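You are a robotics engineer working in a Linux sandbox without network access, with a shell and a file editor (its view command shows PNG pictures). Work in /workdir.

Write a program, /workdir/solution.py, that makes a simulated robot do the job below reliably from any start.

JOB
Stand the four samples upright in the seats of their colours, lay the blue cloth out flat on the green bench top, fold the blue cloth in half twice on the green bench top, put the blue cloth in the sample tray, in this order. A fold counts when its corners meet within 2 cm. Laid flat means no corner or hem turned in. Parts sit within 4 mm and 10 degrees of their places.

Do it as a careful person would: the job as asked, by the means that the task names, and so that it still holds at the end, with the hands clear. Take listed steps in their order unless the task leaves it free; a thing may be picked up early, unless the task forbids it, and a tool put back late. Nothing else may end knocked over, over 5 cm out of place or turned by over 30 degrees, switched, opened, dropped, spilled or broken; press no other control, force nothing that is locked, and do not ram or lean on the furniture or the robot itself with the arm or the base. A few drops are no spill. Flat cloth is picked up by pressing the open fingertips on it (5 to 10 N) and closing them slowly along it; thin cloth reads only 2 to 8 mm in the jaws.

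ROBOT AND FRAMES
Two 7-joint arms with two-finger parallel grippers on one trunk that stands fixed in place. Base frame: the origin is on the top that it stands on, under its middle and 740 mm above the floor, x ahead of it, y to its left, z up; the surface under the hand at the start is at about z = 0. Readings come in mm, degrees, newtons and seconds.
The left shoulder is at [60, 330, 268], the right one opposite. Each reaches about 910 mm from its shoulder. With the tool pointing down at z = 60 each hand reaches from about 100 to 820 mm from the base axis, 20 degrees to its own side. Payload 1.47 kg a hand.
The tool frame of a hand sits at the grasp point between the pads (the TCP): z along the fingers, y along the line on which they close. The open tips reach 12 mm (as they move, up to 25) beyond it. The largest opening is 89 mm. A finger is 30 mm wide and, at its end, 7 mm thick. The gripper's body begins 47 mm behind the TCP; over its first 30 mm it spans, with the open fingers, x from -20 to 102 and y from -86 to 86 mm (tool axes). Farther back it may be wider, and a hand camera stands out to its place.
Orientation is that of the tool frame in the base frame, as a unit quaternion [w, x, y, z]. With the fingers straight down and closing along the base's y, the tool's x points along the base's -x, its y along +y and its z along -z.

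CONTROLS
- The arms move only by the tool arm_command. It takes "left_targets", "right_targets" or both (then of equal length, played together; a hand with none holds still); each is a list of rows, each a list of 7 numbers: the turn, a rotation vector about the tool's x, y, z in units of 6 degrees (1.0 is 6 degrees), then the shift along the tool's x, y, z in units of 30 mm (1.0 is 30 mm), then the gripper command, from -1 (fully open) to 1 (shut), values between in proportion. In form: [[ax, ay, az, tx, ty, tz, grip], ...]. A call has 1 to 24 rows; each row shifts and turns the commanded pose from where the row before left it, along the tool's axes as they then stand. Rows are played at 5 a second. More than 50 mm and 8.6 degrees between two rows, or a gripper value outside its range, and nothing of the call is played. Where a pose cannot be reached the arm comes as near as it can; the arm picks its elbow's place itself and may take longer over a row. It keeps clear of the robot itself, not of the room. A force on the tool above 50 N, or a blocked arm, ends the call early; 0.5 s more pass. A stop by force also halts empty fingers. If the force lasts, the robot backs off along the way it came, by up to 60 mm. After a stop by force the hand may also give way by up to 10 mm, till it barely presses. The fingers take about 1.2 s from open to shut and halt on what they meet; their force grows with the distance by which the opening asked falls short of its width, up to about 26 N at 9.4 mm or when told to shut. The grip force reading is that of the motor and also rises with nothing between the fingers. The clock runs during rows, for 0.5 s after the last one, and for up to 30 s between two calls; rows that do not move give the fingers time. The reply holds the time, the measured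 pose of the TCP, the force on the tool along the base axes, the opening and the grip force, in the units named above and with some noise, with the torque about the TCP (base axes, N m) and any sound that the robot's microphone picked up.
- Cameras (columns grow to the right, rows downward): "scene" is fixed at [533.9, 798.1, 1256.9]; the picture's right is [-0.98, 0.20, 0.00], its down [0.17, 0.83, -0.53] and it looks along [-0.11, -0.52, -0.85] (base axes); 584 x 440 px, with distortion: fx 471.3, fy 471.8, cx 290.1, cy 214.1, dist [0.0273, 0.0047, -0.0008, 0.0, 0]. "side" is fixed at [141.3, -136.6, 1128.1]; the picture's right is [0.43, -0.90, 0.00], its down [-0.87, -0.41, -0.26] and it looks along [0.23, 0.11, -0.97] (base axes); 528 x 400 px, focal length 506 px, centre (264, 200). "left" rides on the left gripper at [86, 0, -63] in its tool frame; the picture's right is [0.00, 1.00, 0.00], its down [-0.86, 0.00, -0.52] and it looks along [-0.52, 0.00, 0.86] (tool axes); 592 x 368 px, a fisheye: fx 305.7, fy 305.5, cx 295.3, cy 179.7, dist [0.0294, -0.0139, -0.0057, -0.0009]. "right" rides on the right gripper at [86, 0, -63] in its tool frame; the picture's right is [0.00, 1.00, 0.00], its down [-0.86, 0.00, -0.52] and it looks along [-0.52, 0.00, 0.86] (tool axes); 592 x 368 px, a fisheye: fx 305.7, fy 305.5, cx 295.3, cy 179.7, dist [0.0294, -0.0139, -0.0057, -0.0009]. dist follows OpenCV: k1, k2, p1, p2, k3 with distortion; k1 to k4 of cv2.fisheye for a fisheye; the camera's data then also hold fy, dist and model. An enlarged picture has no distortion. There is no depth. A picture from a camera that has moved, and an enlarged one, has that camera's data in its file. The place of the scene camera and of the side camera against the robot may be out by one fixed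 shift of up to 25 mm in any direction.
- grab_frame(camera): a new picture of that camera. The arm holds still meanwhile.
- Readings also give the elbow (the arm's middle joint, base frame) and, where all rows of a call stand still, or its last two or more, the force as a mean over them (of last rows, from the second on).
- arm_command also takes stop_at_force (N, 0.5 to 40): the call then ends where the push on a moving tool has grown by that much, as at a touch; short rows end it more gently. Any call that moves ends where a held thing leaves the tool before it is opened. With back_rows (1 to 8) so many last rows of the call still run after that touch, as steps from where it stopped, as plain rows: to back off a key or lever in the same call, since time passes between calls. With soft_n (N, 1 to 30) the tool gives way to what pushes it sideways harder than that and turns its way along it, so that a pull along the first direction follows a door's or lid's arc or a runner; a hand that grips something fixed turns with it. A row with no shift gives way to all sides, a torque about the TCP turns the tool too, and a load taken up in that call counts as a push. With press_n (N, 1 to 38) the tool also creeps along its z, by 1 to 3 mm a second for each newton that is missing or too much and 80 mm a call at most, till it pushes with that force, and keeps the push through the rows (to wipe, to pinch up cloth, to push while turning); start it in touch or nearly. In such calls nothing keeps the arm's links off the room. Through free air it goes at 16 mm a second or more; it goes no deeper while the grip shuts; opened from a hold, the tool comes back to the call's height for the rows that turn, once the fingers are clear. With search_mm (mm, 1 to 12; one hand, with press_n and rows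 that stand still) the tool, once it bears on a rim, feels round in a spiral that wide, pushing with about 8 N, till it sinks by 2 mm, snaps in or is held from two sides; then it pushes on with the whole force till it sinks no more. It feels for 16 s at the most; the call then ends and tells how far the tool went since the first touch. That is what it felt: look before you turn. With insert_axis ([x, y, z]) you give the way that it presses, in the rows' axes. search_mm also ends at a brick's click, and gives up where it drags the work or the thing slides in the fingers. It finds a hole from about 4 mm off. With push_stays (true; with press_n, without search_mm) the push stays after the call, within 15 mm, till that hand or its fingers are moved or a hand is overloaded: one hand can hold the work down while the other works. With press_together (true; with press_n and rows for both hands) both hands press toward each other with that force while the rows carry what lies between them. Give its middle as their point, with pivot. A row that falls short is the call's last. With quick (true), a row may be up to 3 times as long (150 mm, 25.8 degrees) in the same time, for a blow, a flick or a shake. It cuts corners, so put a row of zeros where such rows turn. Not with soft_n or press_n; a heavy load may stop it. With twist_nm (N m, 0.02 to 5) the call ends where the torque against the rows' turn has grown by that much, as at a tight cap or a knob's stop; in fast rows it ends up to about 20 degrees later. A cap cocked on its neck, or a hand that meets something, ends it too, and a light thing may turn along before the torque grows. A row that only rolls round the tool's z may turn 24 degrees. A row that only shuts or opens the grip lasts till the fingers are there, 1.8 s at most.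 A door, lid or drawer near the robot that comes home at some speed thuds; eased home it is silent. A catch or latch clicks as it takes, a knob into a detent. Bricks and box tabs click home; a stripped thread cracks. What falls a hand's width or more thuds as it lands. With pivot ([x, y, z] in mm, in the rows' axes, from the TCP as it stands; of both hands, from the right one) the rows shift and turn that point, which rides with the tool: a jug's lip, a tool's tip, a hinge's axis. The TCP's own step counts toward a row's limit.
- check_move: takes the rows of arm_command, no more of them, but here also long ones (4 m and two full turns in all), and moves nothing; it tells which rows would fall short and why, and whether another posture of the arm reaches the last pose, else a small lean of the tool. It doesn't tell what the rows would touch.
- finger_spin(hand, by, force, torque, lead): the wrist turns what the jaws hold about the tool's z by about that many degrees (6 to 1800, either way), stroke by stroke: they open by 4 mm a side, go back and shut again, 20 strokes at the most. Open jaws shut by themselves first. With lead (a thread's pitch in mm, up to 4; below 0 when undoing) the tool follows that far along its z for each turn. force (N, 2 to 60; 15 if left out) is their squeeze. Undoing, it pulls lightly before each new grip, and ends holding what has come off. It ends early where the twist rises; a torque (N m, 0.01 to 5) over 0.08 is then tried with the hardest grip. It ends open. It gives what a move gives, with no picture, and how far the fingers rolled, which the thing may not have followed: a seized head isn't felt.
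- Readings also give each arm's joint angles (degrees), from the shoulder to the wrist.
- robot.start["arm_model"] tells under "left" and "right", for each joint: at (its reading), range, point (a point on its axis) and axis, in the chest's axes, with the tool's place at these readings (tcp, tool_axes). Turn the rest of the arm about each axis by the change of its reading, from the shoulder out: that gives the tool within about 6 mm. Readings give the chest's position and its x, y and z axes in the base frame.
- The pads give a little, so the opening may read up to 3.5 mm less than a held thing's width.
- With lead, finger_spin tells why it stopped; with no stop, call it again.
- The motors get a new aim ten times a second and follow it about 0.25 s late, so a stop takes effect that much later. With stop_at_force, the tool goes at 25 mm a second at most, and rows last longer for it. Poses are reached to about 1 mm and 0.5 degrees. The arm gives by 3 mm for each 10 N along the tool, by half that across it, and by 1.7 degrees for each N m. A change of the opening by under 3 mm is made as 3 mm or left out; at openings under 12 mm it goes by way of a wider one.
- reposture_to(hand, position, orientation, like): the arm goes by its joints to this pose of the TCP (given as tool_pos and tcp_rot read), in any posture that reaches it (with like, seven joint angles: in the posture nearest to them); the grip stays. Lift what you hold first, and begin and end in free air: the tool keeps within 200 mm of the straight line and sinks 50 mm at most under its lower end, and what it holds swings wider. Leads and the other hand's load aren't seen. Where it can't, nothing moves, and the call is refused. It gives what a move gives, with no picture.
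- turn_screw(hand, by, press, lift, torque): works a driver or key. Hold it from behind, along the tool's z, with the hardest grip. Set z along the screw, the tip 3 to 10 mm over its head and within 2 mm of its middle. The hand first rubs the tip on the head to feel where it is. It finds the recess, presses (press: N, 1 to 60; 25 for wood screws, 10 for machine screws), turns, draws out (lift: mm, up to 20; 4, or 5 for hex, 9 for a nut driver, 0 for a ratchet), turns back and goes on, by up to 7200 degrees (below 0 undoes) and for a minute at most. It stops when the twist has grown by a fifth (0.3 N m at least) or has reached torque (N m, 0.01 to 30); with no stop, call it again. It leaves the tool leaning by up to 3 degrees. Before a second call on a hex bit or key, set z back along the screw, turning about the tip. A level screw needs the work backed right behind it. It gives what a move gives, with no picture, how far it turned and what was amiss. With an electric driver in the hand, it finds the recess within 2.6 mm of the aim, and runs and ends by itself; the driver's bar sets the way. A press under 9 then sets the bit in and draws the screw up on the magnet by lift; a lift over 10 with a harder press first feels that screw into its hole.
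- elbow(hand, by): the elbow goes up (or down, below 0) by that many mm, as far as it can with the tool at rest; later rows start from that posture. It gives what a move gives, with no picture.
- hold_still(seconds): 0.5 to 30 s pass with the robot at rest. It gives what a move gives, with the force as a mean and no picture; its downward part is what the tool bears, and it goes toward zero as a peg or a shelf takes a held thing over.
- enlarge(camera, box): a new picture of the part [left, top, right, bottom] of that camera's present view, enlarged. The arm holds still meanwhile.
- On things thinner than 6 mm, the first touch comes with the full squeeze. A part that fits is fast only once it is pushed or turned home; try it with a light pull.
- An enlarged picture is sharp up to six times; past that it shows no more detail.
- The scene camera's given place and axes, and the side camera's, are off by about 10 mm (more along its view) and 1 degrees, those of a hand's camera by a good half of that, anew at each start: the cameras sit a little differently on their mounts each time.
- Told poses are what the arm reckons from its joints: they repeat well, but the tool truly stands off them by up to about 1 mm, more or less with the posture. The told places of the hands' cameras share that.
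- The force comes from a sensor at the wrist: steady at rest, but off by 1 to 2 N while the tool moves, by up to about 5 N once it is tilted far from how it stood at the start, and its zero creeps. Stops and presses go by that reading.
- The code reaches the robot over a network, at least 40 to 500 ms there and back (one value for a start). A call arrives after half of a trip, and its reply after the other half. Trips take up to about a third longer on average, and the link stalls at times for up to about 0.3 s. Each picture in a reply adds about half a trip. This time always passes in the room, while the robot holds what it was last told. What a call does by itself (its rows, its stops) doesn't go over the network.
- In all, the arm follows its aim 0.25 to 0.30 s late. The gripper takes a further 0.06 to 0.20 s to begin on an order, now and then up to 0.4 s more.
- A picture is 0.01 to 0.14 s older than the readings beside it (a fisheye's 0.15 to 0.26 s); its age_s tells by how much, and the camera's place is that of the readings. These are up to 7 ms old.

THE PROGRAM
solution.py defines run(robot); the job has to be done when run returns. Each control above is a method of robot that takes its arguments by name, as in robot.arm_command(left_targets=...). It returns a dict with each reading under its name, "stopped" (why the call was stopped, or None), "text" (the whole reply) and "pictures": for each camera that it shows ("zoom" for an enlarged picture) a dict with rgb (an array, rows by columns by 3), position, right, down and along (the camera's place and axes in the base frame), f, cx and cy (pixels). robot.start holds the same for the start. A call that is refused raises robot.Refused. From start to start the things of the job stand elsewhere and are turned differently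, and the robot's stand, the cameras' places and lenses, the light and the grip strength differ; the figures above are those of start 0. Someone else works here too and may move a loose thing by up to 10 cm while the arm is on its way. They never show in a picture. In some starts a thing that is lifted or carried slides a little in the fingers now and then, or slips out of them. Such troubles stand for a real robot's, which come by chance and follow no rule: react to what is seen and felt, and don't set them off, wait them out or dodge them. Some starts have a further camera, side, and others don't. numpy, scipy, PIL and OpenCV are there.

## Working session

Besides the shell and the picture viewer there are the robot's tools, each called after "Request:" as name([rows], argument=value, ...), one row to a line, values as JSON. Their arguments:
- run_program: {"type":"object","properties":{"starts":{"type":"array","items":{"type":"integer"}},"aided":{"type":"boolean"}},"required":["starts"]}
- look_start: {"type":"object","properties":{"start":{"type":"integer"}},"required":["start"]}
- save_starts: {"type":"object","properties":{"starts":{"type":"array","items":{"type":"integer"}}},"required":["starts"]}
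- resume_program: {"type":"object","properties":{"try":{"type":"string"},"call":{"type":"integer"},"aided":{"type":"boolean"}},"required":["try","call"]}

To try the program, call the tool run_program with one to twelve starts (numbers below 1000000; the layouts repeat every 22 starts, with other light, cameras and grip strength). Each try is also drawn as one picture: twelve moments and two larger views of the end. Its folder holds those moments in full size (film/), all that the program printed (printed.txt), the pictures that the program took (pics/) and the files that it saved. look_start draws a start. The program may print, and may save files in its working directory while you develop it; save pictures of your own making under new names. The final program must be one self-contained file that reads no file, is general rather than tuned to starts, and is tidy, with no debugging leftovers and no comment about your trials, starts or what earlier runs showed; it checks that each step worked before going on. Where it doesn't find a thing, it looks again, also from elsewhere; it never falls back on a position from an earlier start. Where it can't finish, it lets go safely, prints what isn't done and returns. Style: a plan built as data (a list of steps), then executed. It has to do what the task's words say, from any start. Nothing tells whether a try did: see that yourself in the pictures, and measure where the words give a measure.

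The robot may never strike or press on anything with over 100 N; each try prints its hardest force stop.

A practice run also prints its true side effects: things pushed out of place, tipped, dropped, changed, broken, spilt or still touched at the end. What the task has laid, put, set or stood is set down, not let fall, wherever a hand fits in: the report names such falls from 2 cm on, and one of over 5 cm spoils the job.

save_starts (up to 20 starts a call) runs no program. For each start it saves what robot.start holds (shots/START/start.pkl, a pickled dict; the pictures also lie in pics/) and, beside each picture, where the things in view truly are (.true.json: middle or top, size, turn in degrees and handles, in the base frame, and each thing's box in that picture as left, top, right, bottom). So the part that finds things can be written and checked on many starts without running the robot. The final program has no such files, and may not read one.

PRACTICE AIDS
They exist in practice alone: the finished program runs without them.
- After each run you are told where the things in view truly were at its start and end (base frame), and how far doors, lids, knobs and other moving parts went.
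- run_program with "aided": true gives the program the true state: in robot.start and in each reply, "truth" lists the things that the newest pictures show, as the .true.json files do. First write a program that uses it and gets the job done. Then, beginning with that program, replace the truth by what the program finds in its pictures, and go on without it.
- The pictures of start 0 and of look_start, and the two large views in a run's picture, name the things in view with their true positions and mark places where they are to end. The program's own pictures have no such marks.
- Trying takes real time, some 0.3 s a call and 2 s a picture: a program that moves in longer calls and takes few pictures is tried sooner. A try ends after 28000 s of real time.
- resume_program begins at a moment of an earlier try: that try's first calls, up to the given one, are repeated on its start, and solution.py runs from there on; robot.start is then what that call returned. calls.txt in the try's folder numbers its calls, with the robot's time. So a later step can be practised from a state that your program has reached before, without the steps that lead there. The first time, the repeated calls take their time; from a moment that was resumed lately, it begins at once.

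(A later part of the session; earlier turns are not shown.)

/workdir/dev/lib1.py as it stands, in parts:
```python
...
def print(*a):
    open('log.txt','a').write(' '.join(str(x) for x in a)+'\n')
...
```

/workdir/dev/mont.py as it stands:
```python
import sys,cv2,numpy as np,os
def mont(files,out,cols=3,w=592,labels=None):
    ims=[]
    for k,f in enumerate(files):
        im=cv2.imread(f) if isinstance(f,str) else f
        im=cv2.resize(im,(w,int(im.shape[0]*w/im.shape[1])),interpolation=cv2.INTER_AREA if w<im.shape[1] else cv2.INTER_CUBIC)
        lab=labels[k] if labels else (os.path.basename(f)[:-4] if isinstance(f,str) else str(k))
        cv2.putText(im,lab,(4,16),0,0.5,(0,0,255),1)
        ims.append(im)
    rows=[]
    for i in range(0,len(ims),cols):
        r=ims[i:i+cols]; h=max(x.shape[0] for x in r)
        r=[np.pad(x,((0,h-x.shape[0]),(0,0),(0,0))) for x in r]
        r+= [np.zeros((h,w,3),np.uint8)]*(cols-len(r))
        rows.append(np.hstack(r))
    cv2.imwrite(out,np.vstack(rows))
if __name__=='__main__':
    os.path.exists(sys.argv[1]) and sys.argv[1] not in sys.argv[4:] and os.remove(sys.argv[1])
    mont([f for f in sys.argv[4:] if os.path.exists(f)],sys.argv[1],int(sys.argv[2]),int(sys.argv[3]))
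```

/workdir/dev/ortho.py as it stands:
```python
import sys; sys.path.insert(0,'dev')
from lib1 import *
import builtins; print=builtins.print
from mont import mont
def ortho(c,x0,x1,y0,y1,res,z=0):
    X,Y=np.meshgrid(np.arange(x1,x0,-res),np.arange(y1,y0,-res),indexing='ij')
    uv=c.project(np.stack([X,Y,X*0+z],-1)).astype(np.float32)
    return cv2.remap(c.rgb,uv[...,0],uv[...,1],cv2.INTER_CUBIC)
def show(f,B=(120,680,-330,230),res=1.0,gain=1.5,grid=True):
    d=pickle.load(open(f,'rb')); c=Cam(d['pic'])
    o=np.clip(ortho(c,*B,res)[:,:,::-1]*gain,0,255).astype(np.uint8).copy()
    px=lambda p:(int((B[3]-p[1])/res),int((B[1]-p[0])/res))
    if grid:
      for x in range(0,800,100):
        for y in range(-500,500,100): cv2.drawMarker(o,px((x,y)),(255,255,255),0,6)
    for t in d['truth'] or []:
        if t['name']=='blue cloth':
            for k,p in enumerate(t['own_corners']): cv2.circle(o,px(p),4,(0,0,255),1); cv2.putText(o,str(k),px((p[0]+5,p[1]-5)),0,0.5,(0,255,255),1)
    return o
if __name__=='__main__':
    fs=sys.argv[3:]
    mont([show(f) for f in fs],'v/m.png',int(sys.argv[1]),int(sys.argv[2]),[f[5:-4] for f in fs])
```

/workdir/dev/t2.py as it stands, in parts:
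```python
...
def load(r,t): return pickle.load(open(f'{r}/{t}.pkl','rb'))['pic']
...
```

View /workdir/start0/pics/000_scene.png

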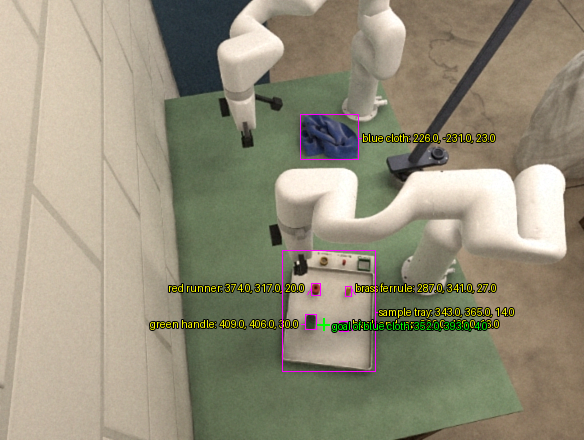

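```bash
cd /workdir && ls runs/007_start2 runs/006_start20; python dev/ortho.py 6 320 $(for s in 0 2 5 6 14 15 20 21; do for v in v0 v1 v2; do ls runs/007_start$s/$v.pkl 2>/dev/null; done; done); cat runs/007_start2/log.txt | cut -c1-300
```

```text
runs/006_start20:
calls.txt
film
film.png
h0.pkl
h1.pkl
h2.pkl
p005_h0.png
p010_v0_f.png
p011_v0.png
p015_pinch.png
p017_h1.png
p018_h2.png
p024_v1_f.png
p025_v1.png
pics
pinch.pkl
printed.txt
solution.py
v0.pkl
v0_f.pkl
v1.pkl
v1_f.pkl

runs/007_start2:
calls.txt
film
film.png
hang.pkl
log.txt
p008_v0_f.png
p009_v0.png
p016_v1_f.png
p017_v1.png
p027_hang.png
p033_v2_f.png
p034_v2.png
pics
printed.txt
solution.py
v0.pkl
v0_f.pkl
v1.pkl
v1_f.pkl
v2.pkl
v2_f.pkl
#3 shut t 11.2 real 22 ([264, -89, 52], [-0.1, 0.2, 0.4], 1.4) ([[209, -82, 1], [244, -210, 5], [251, -166, 34], [125, 22, 2]], 0.26, 53.0)
#4 up t 14.3 real 36 ([390, 99, 440], [-0.3, 0.2, -0.2], 1.4) ([[362, 125, 171], [344, 38, 287], [371, 122, 163], [454, 132, 123]], 0.15, 418.0)
stopped stopped in row 19 (right hand): the held thing left the tool; the commanded pose is now the measured one
#5 laid t 19.1 real 57 ([392, -260, 31], [0.2, 0.3, 0.3], 0.0) ([[369, -40, 3], [389, -218, 1], [346, -29, 1], [377, -38, 32]], 0.26, 40.0)
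#9 v0 t 24.2 real 73 ([340, -127, 474], [0.0, -0.7, -0.2], 88.7) ([[369, -38, 3], [378, -214, 1], [343, -27, 1], [380, -32, 32]], 0.26, 43.0)
#11 pressed t 28.8 real 80 ([349, -38, 27], [-0.2, 0.1, 4.5], 34.0) ([[370, -36, 0], [378, -214, 1], [343, -24, 1], [375, -40, 13]], 0.26, 43.0)
#12 pinched t 30.6 real 89 ([352, -43, 27], [-0.5, 1.3, 5.2], 2.0) ([[371, -37, 0], [378, -213, 1], [346, -31, 0], [388, -41, 16]], 0.24, 43.0)
#13 up t 33.5 real 107 ([391, 98, 436], [0.3, -0.1, -0.8], 2.0) ([[390, 157, 70], [418, 63, 1], [361, 50, 198], [427, 101, 407]], 0.14, 421.0)
#14 laid t 38.2 real 132 ([391, -300, 35], [0.7, -0.3, 2.4], 2.0) ([[394, 39, 1], [394, -8, 1], [372, -146, 1], [430, -288, 15]], 0.39, 39.0)
#17 v1 t 41.4 real 147 ([391, -300, 34], [0.6, 0.0, 2.9], 2.0) ([[394, 39, 1], [394, -8, 1], [372, -146, 1], [430, -288, 15]], 0.39, 39.0)
[(2.35632855900351, np.float64(96.52996845425868), 3), (2.4210570932861835, np.float64(228.26498422712936), 1)]
  short by 237 left [12.2, 33.0, 59.1, 88.6, -32.1, 68.7, -29.2]
#19 pressed t 45.5 real 160 ([394, -174, 238], [-0.3, 0.1, -0.2], 33.7) ([[394, 39, 1], [394, -8, 1], [372, -146, 1], [430, -288, 15]], 0.39, 39.0)
#20 pinched t 47.5 real 165 ([393, -173, 235], [-0.1, 0.2, -0.2], 22.4) ([[394, 39, 1], [394, -8, 1], [372, -146, 1], [430, -288, 15]], 0.39, 39.0)
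stopped stopped in row 1 (left hand): the arm was blocked (arm near the other arm); the commanded pose is now the measured one
  short by 281 left [44.9, 17.6, 13.1, 95.4, -5.5, 60.7, -45.3]
  short by 328 right [44.3, -12.1, -39.9, 157.1, -13.9, 32.9, -4.6]
#22 lifted t 50.1 real 173 ([389, -156, 236], [-0.3, 0.1, 0.0], 0.0) ([385, -291, 70], [-0.1, -0.3, -0.4], 2.0) ([[394, 39, 1], [394, -8, 1], [372, -146, 1], [424, -282, 49]], 0.39, 55.0)
#26 stretched t 69.3 real 228 ([330, 183, 358], [0.2, 0.0, -0.2], 0.0) ([332, -243, 358], [0.1, -0.4, -0.6], 2.0) ([[338, -177, 1], [373, -160, 1], [315, -290, 121], [367, -240, 332]], 0.15, 343.0)
D 426.40381095857947 None
#28 laid2 t 74.6 real 246 ([540, 178, 30], [-0.2, -0.1, 0.1], 0.0) ([541, -240, 30], [-0.6, -0.6, 2.1], 2.0) ([[327, -171, 1], [384, -201, 1], [328, -268, 19], [571, -230, 0]], 0.3, 34.0)
#29 opened t 76.1 real 251 ([540, 178, 30], [-0.1, -0.1, -0.1], 29.9) ([540, -239, 29], [0.0, -0.6, 0.7], 29.9) ([[326, -171, 1], [384, -201, 1], [328, -268, 17], [567, -218, 4]], 0.3, 34.0)
#34 v2 t 84.6 real 265 ([343, -71, 473], [-0.4, -0.9, -0.2], 88.4) ([[326, -171, 1], [384, -201, 1], [328, -267, 17], [576, -219, 1]], 0.31, 33.0)
```

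View /workdir/v/m.png

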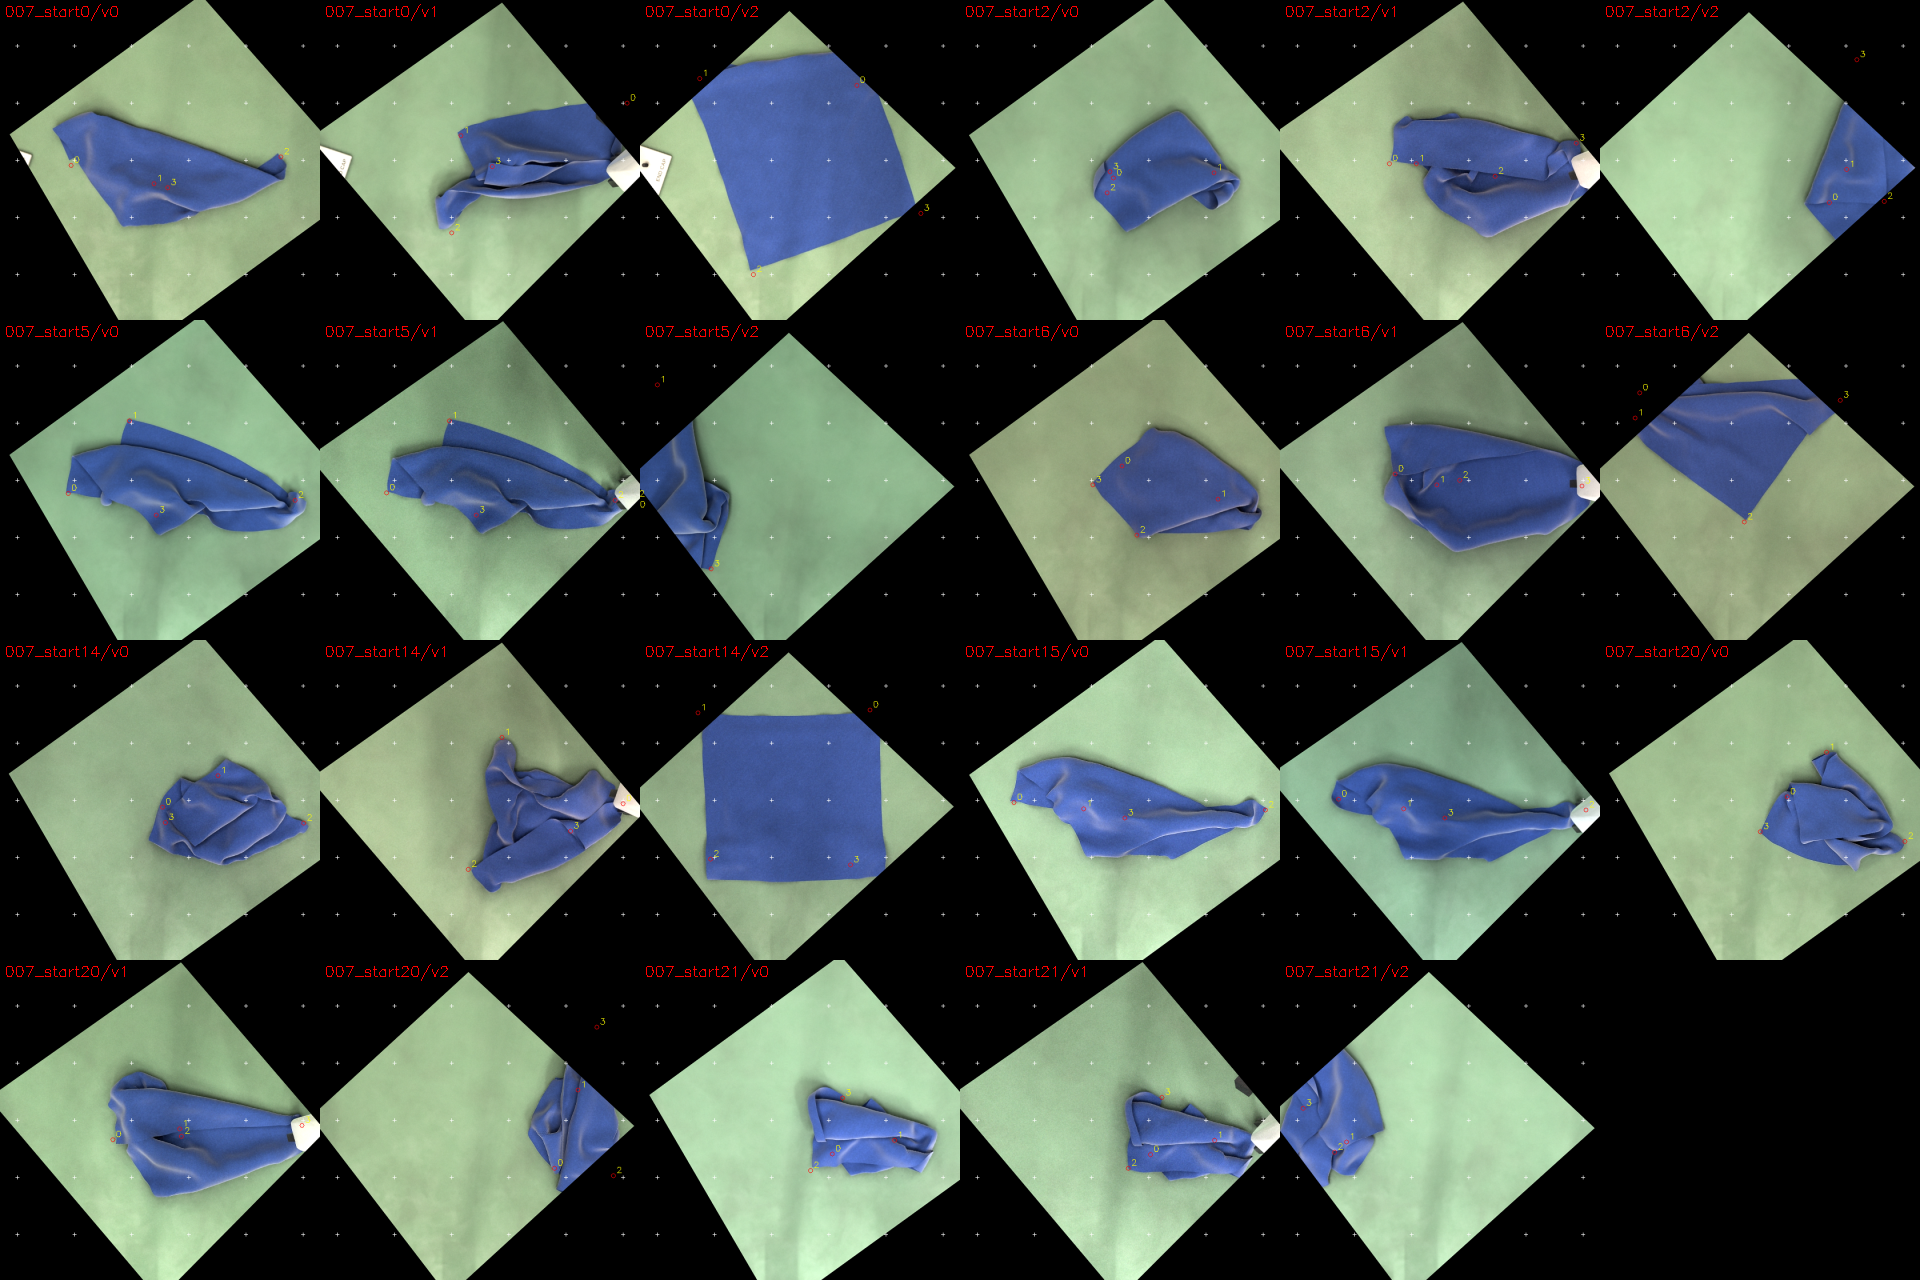

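```bash
cd /workdir && ls runs/029_start0 runs/030_start7 | tr '\n' ' '; python dev/mont.py v/m.png 3 592 $(ls runs/031_start{1,11,16,20,3,9}/p*cloth.png); python - <<'E'
import pickle,glob,numpy as np
for s in range(22):
    import json
    try:
        t=json.load(open(f'shots/{s}/pics/000_scene.true.json'))
    except Exception as e:
        print(glob.glob(f'shots/{s}/*'),glob.glob(f'shots/{s}/pics/*')); break
    t=t if isinstance(t,list) else t.get('things',t)
    for x in t:
        if x['name']=='blue cloth' and s<3: print(x)
E
```

```text
runs/029_start0: a.pkl a0.pkl b.pkl b0.pkl b1.pkl b2.pkl b3.pkl b4.pkl c.pkl c0.pkl c1.pkl c2.pkl c3.pkl calls.txt d.pkl d0.pkl d1.pkl d2.pkl d3.pkl film film.png log.txt p002_a.png p003_a0.png p005_b.png p006_b0.png p007_b1.png p008_b2.png p009_b3.png p010_b4.png p012_c.png p013_c0.png p014_c1.png p015_c2.png p016_c3.png p019_d.png p020_d0.png p021_d1.png p022_d2.png p023_d3.png pics printed.txt solution.py  runs/030_start7: calls.txt film film.png log.txt p004_s180_150.png pics printed.txt s180_150.pkl solution.py {'name': 'blue cloth', 'centre': [226.0, -231.0, 23.0], 'corners': [[128.0, -118.0, 2.0], [126.0, -229.0, 28.0], [262.0, -337.0, 14.0], [291.0, -158.0, 5.0]], 'top_z': 68.0, 'own_corners': [[221.0, -230.0, 1.0], [271.0, -331.0, 24.0], [280.0, -272.0, 63.0], [128.0, -118.0, 2.0]], 'lies_open': 0.22, 'box': [300, 114, 358, 159]}
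{'name': 'blue cloth', 'centre': [177.0, -124.0, 20.0], 'corners': [[73.0, 0.0, 1.0], [82.0, -144.0, 1.0], [241.0, -237.0, 3.0], [249.0, -81.0, 9.0]], 'top_z': 61.0, 'own_corners': [[197.0, -102.0, 3.0], [241.0, -237.0, 3.0], [203.0, -192.0, 41.0], [73.0, 0.0, 1.0]], 'lies_open': 0.28, 'box': [197, 117, 280, 162]}
{'name': 'blue cloth', 'centre': [229.0, -89.0, 20.0], 'corners': [[125.0, 22.0, 2.0], [136.0, -136.0, 19.0], [250.0, -206.0, 5.0], [274.0, -3.0, 1.0]], 'top_z': 63.0, 'own_corners': [[209.0, -85.0, 1.0], [250.0, -206.0, 5.0], [254.0, -166.0, 41.0], [125.0, 22.0, 2.0]], 'lies_open': 0.26, 'box': [397, 248, 496, 310]}ls: cannot access 'runs/031_start1/p*cloth.png': No such file or directory
ls: cannot access 'runs/031_start11/p*cloth.png': No such file or directory
ls: cannot access 'runs/031_start16/p*cloth.png': No such file or directory
ls: cannot access 'runs/031_start20/p*cloth.png': No such file or directory
ls: cannot access 'runs/031_start3/p*cloth.png': No such file or directory
ls: cannot access 'runs/031_start9/p*cloth.png': No such file or directory
Traceback (most recent call last):
  File "/workdir/dev/mont.py", line 19, in <module>
    mont([f for f in sys.argv[4:] if os.path.exists(f)],sys.argv[1],int(sys.argv[2]),int(sys.argv[3]))
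    ~~~~^^^^^^^^^^^^^^^^^^^^^^^^^^^^^^^^^^^^^^^^^^^^^^^^^^^^^^^^^^^^^^^^^^^^^^^^^^^^^^^^^^^^^^^^^^^^^^
  File "/workdir/dev/mont.py", line 16, in mont
    cv2.imwrite(out,np.vstack(rows))
                    ~~~~~~~~~^^^^^^
ValueError: need at least one array to concatenate
```

View /workdir/v/m.png

```text
The path /workdir/v/m.png does not exist. Please provide a valid path.
```

```bash
cd /workdir && ls runs/033_start11 | tr '\n' ' '; python dev/mont.py v/m.png 3 592 $(ls runs/03[1-5]_start*/p*cloth.png | head -6)
```

```text
calls.txt cloth.pkl film film.png l.pkl log.txt o.pkl p004_survey.png p006_top.png p008_l.png p011_r.png p013_o.png p015_cloth.png pics printed.txt r.pkl solution.py survey.pkl top.pkl 
```

View /workdir/v/m.png

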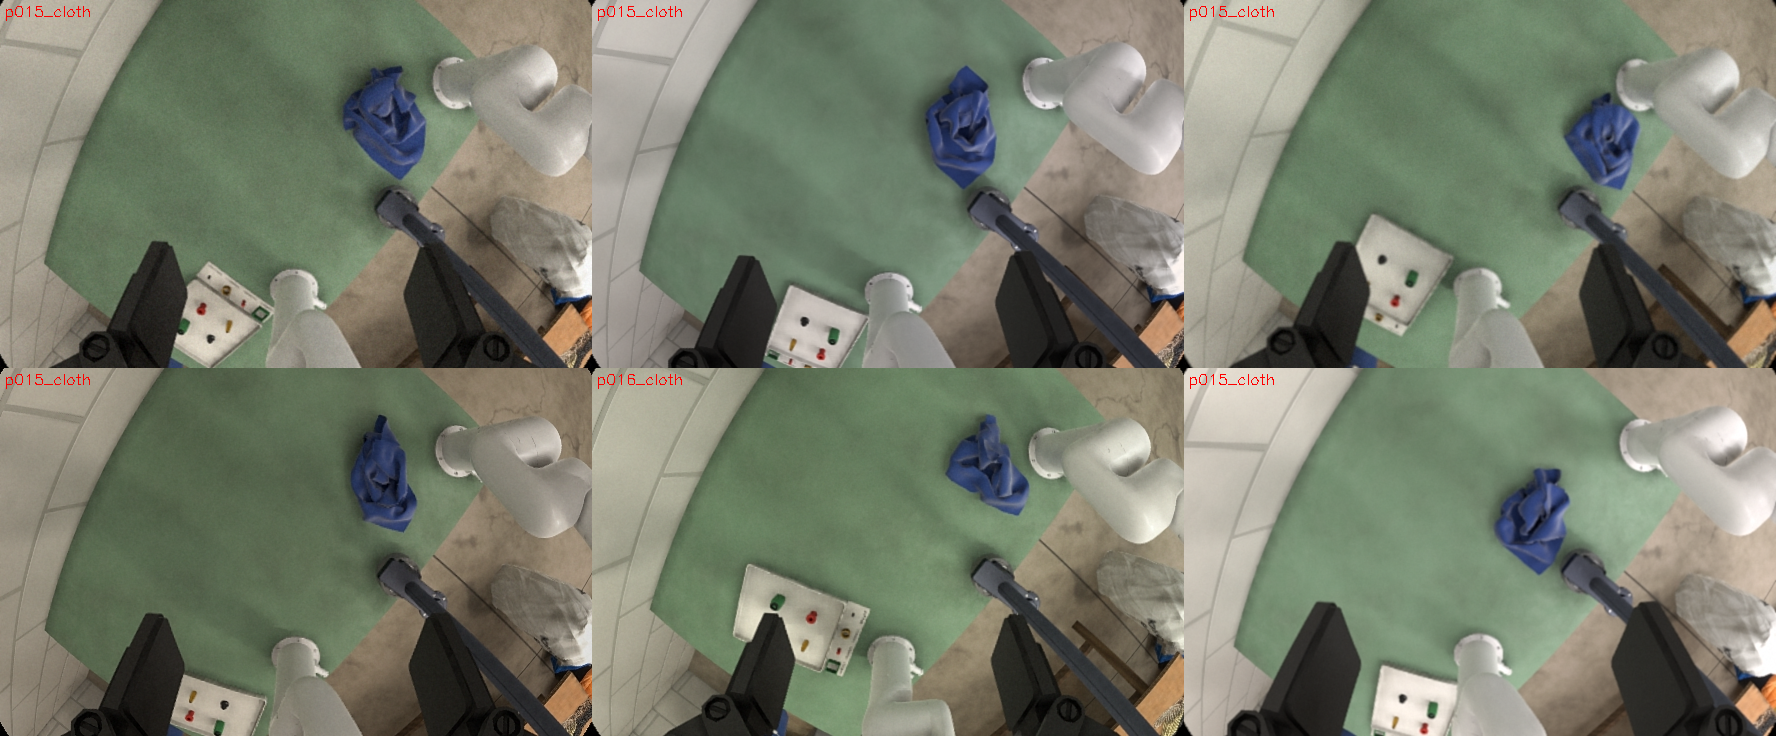

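```bash
cd /workdir && for r in 008 009 010 011; do echo "== $r"; cut -c1-230 runs/${r}_start0/log.txt | grep -v pressed | grep -v ' rel ' | sed 's/ t [0-9.]* real [0-9]*//' | head -32; done; grep -E 'stretched|^D' runs/007_start{0,14,6}/log.txt | cut -c1-260
```

```text
== 008
{'left': np.float64(65.06157234454277), 'right': np.float64(155.06157234454278)} {'left': np.float64(45.000000000000014), 'right': np.float64(135.0)}
#4 pinched ([222, 20, 26], [1.2, -1.1, 4.9], 0.0) ([318, -239, 25], [-0.2, 1.2, 5.0], 2.0) ([[531, -149, 1], [543, 126, 1], [217, 20, 0], [317, -242, 0]], 0.85, 17.0)
#5 hang ([585, 96, 402], [0.2, 0.1, 0.1], 0.0) ([586, -160, 401], [0.1, 0.0, -0.4], 2.0) ([[647, -281, 49], [512, -95, 1], [514, -138, 119], [580, -162, 371]], 0.14, 387.0)
#6 laid ([200, 98, 29], [0.1, 0.1, -0.1], 0.0) ([201, -155, 30], [0.3, -0.2, 0.0], 2.0) ([[511, -249, 1], [447, -98, 1], [314, -150, 1], [195, -158, 1]], 0.35, 46.0)
#9 opened ([200, 99, 28], [0.1, 0.3, 0.2], 24.8) ([200, -156, 28], [0.4, 0.0, -0.1], 24.8) ([[511, -249, 1], [447, -98, 1], [314, -150, 1], [189, -164, 1]], 0.35, 46.0)
  short by 40 left [40.9, -13.0, 22.3, 170.6, 12.9, 22.4, -84.5]
  short by 48 right [-107.8, 22.9, 148.7, 177.4, -27.5, 25.4, 113.1]
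#12 wiped ([193, 106, 28], [0.2, 0.2, -0.1], 24.8) ([199, -157, 27], [0.3, 0.1, -0.1], 24.8) ([[511, -249, 1], [447, -98, 1], [314, -150, 1], [189, -164, 1]], 0.35, 46.0)
#17 v ([[511, -249, 1], [447, -98, 1], [314, -150, 1], [188, -165, 1]], 0.35, 46.0)
== 009
par 44 4 10
#4 pinched ([220, 10, 26], [-0.3, 0.8, 5.2], 0.0) ([308, -232, 26], [-0.2, 0.3, 5.0], 2.0) ([[532, -149, 1], [541, 124, 1], [208, 11, 0], [302, -247, 0]], 0.82, 18.0)
#5 lift ([230, 10, 68], [0.2, 0.2, 0.1], 0.0) ([317, -232, 68], [0.1, 0.0, 0.0], 2.0) ([[532, -150, 1], [538, 123, 1], [191, -4, 2], [310, -240, 29]], 0.82, 58.0)
par 34 2 10
#11 pinched ([208, -16, 25], [0.4, 1.1, 6.2], 0.0) ([315, -249, 26], [-1.0, 0.9, 5.7], 2.0) ([[534, -150, 1], [531, 121, 1], [200, -17, 0], [311, -265, 0]], 0.83, 19.0)
#12 lift ([218, -16, 68], [0.1, 0.1, 0.0], 0.0) ([325, -249, 69], [0.1, 0.2, 0.0], 2.0) ([[534, -150, 1], [525, 119, 1], [187, -29, 1], [319, -259, 30]], 0.83, 58.0)
par 44 -6 10
#18 pinched ([204, -44, 26], [2.8, -6.3, 5.3], 2.0) ([325, -265, 30], [-4.2, 5.4, 9.2], 4.4) ([[534, -150, 1], [524, 119, 1], [197, -46, 1], [320, -278, 1]], 0.83, 20.0)
#19 lift ([213, -44, 68], [3.8, -7.7, -0.2], 2.0) ([333, -265, 71], [-3.9, 7.9, 0.0], 2.8) ([[534, -150, 1], [521, 117, 1], [207, -47, 43], [326, -273, 22]], 0.81, 58.0)
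  short by 10 left [-13.3, -24.0, 83.1, 143.8, 34.9, 44.9, 62.8]
  short by 8 right [-117.7, 42.2, 122.4, 162.6, -45.2, 53.2, 23.5]
par 28 2 5
#25 pinched ([204, -53, 26], [1.3, -1.1, 5.9], 2.0) ([323, -270, 26], [-1.8, 3.5, 6.3], 6.8) ([[535, -151, 1], [519, 116, 1], [198, -55, 1], [321, -281, 0]], 0.83, 22.0)
#26 lift ([214, -52, 68], [1.3, -2.3, -0.1], 2.0) ([332, -270, 69], [-1.0, 2.5, 0.0], 5.6) ([[535, -151, 1], [518, 116, 1], [208, -54, 44], [325, -281, 28]], 0.81, 59.0)
perp 44 4 10
#32 pinched ([218, -48, 26], [0.7, 0.0, 4.7], 2.0) ([347, -279, 26], [0.9, 0.1, 5.7], 2.4) ([[535, -153, 1], [496, 112, 1], [203, -37, 0], [343, -301, 0]], 0.82, 21.0)
#33 lift ([227, -47, 68], [0.0, 0.5, -0.5], 2.0) ([356, -279, 68], [-0.1, 0.3, -0.3], 2.4) ([[535, -153, 1], [495, 112, 1], [208, -32, 38], [347, -298, 36]], 0.79, 57.0)
perp 34 -4 10
#39 pinched ([203, -43, 26], [1.4, 0.3, 5.3], 2.0) ([333, -294, 26], [0.3, 0.1, 4.8], 1.6) ([[536, -154, 1], [484, 108, 1], [187, -38, 0], [321, -301, 0]], 0.84, 22.0)
#40 lift ([211, -43, 68], [0.4, 0.1, -0.3], 2.0) ([342, -294, 69], [0.2, 0.2, -0.2], 1.6) ([[536, -154, 1], [483, 108, 1], [202, -32, 30], [327, -296, 37]], 0.8, 59.0)
diag 60 6 0
#46 pinched ([212, -60, 26], [0.9, -1.8, 3.9], 2.4) ([325, -277, 25], [-0.7, 2.7, 3.4], 2.0) ([[536, -160, 1], [467, 100, 1], [203, -57, 0], [324, -284, 0]], 0.84, 21.0)
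#47 lift ([221, -59, 69], [1.1, -1.2, -0.4], 2.4) ([335, -278, 69], [-0.7, 1.7, 0.0], 2.0) ([[537, -160, 1], [460, 95, 1], [217, -52, 30], [333, -287, 35]], 0.8, 64.0)
diag 44 14 0
#53 pinched ([203, -75, 26], [0.2, 0.3, 6.9], 2.0) ([324, -266, 26], [-0.8, -0.1, 4.8], 2.0) ([[539, -164, 1], [453, 94, 1], [194, -71, 0], [314, -279, 3]], 0.82, 25.0)
#54 lift ([213, -73, 68], [0.4, 0.3, -0.3], 2.0) ([333, -266, 69], [0.1, 0.1, 0.2], 2.0) ([[539, -164, 1], [452, 94, 1], [202, -63, 35], [325, -289, 44]], 0.8, 66.0)
d22 44 4 5
#60 pinched ([200, -74, 26], [3.0, -3.0, 6.0], 2.8) ([311, -275, 25], [-3.9, 4.5, 9.4], 2.0) ([[539, -163, 1], [447, 96, 1], [191, -76, 0], [308, -286, 0]], 0.83, 23.0)
#61 lift ([210, -73, 69], [3.1, -4.5, -0.6], 2.8) ([319, -275, 68], [-2.8, 5.3, 0.1], 2.0) ([[539, -163, 1], [445, 96, 1], [204, -68, 31], [317, -287, 35]], 0.81, 64.0)
#66 v ([[539, -163, 1], [445, 96, 1], [187, -71, 1], [301, -294, 3]], 0.85, 27.0)
== 010
#3 pinched ([222, -2, 26], [0.2, 1.7, 8.3], 4.0) ([306, -220, 26], [0.0, -1.1, 4.9], 4.4) ([[531, -149, 1], [541, 126, 1], [226, -1, 17], [296, -225, 2]], 0.8, 17.0)
#4 hang ([574, 85, 404], [0.2, 0.3, 0.0], 2.4) ([572, -144, 403], [0.2, -0.1, -0.2], 2.0) ([[571, -165, 40], [566, 113, 73], [578, 86, 394], [560, -145, 379]], 0.14, 395.0)
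#5 laid ([216, 85, 30], [0.5, 0.2, 0.1], 2.4) ([216, -147, 29], [0.3, -0.3, -0.1], 2.0) ([[592, -175, 1], [533, 101, 1], [219, 85, 21], [206, -147, 5]], 0.86, 25.0)
#8 opened ([215, 104, 28], [0.1, 0.2, 0.0], 44.0) ([217, -166, 27], [0.4, 0.3, -0.1], 44.4) ([[592, -175, 1], [533, 101, 1], [221, 111, 14], [205, -165, 1]], 0.89, 25.0)
#13 v ([[592, -175, 1], [533, 101, 1], [221, 115, 15], [205, -165, 1]], 0.89, 24.0)
== 011
#3 pinched ([233, 30, 26], [-1.1, -0.3, 5.8], 2.0) ([333, -238, 26], [-1.2, -0.5, 6.0], 2.4) ([[531, -149, 1], [543, 126, 1], [229, 42, 11], [337, -248, 1]], 0.79, 17.0)
#4 hang ([140, 136, 412], [0.1, -0.2, 0.0], 2.0) ([141, -156, 413], [0.4, 0.4, -0.2], 2.4) ([[113, -161, 29], [93, 122, 46], [140, 146, 397], [141, -167, 388]], 0.11, 403.0)
#6 laid ([549, 136, 31], [0.4, -1.1, 0.0], 2.0) ([548, -157, 29], [0.0, 1.1, -0.1], 2.4) ([[191, -157, 4], [219, 129, 14], [549, 147, 16], [548, -168, 4]], 0.89, 19.0)
#9 opened ([560, 138, 30], [0.0, 0.1, 0.3], 29.6) ([560, -157, 28], [0.0, -0.1, 0.1], 29.6) ([[191, -157, 4], [219, 129, 14], [574, 142, 13], [567, -167, 16]], 0.94, 16.0)
#12 wiped ([[191, -157, 4], [219, 129, 14], [578, 144, 1], [575, -167, 12]], 0.96, 14.0)
#14 v ([[191, -157, 4], [219, 129, 14], [578, 144, 1], [575, -167, 12]], 0.96, 14.0)
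runs/007_start0/log.txt:#24 stretched t 57.8 real 175 ([330, 131, 360], [0.3, -1.3, -0.1], 2.0) ([330, -191, 360], [-0.3, 1.6, -0.2], 2.0) ([[364, -149, 276], [333, 129, 335], [314, 66, 16], [266, -158, 82]], 0.14, 347.0)
runs/007_start0/log.txt:D 322.000403726455 stopped in row 11 (left hand): the force on the tool changed by as much as was asked; the commanded pose now lies on the row's line, as far along as the tool got
runs/007_start14/log.txt:#23 stretched t 53.9 real 192 ([330, 106, 360], [0.4, -2.3, -0.1], 1.7) ([330, -166, 359], [0.1, 2.1, 0.0], 1.7) ([[333, -162, 343], [333, 110, 319], [281, 77, 1], [258, -168, 3]], 0.14, 343.0)
runs/007_start14/log.txt:D 271.8031824684914 stopped in row 7 (left hand): the force on the tool changed by as much as was asked; the commanded pose now lies on the row's line, as far along as the tool got
runs/007_start6/log.txt:#23 stretched t 52.1 real 185 ([330, 144, 361], [0.0, -2.3, -0.2], 2.7) ([330, -204, 360], [-0.2, 2.6, -0.1], 2.0) ([[325, 150, 344], [335, 164, 259], [284, -41, 177], [328, -205, 336]], 0.29, 352.0)
runs/007_start6/log.txt:D 347.5035971036847 stopped in row 14 (right hand): the force on the tool changed by as much as was asked; the commanded pose now lies on the row's line, as far along as the tool got
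```

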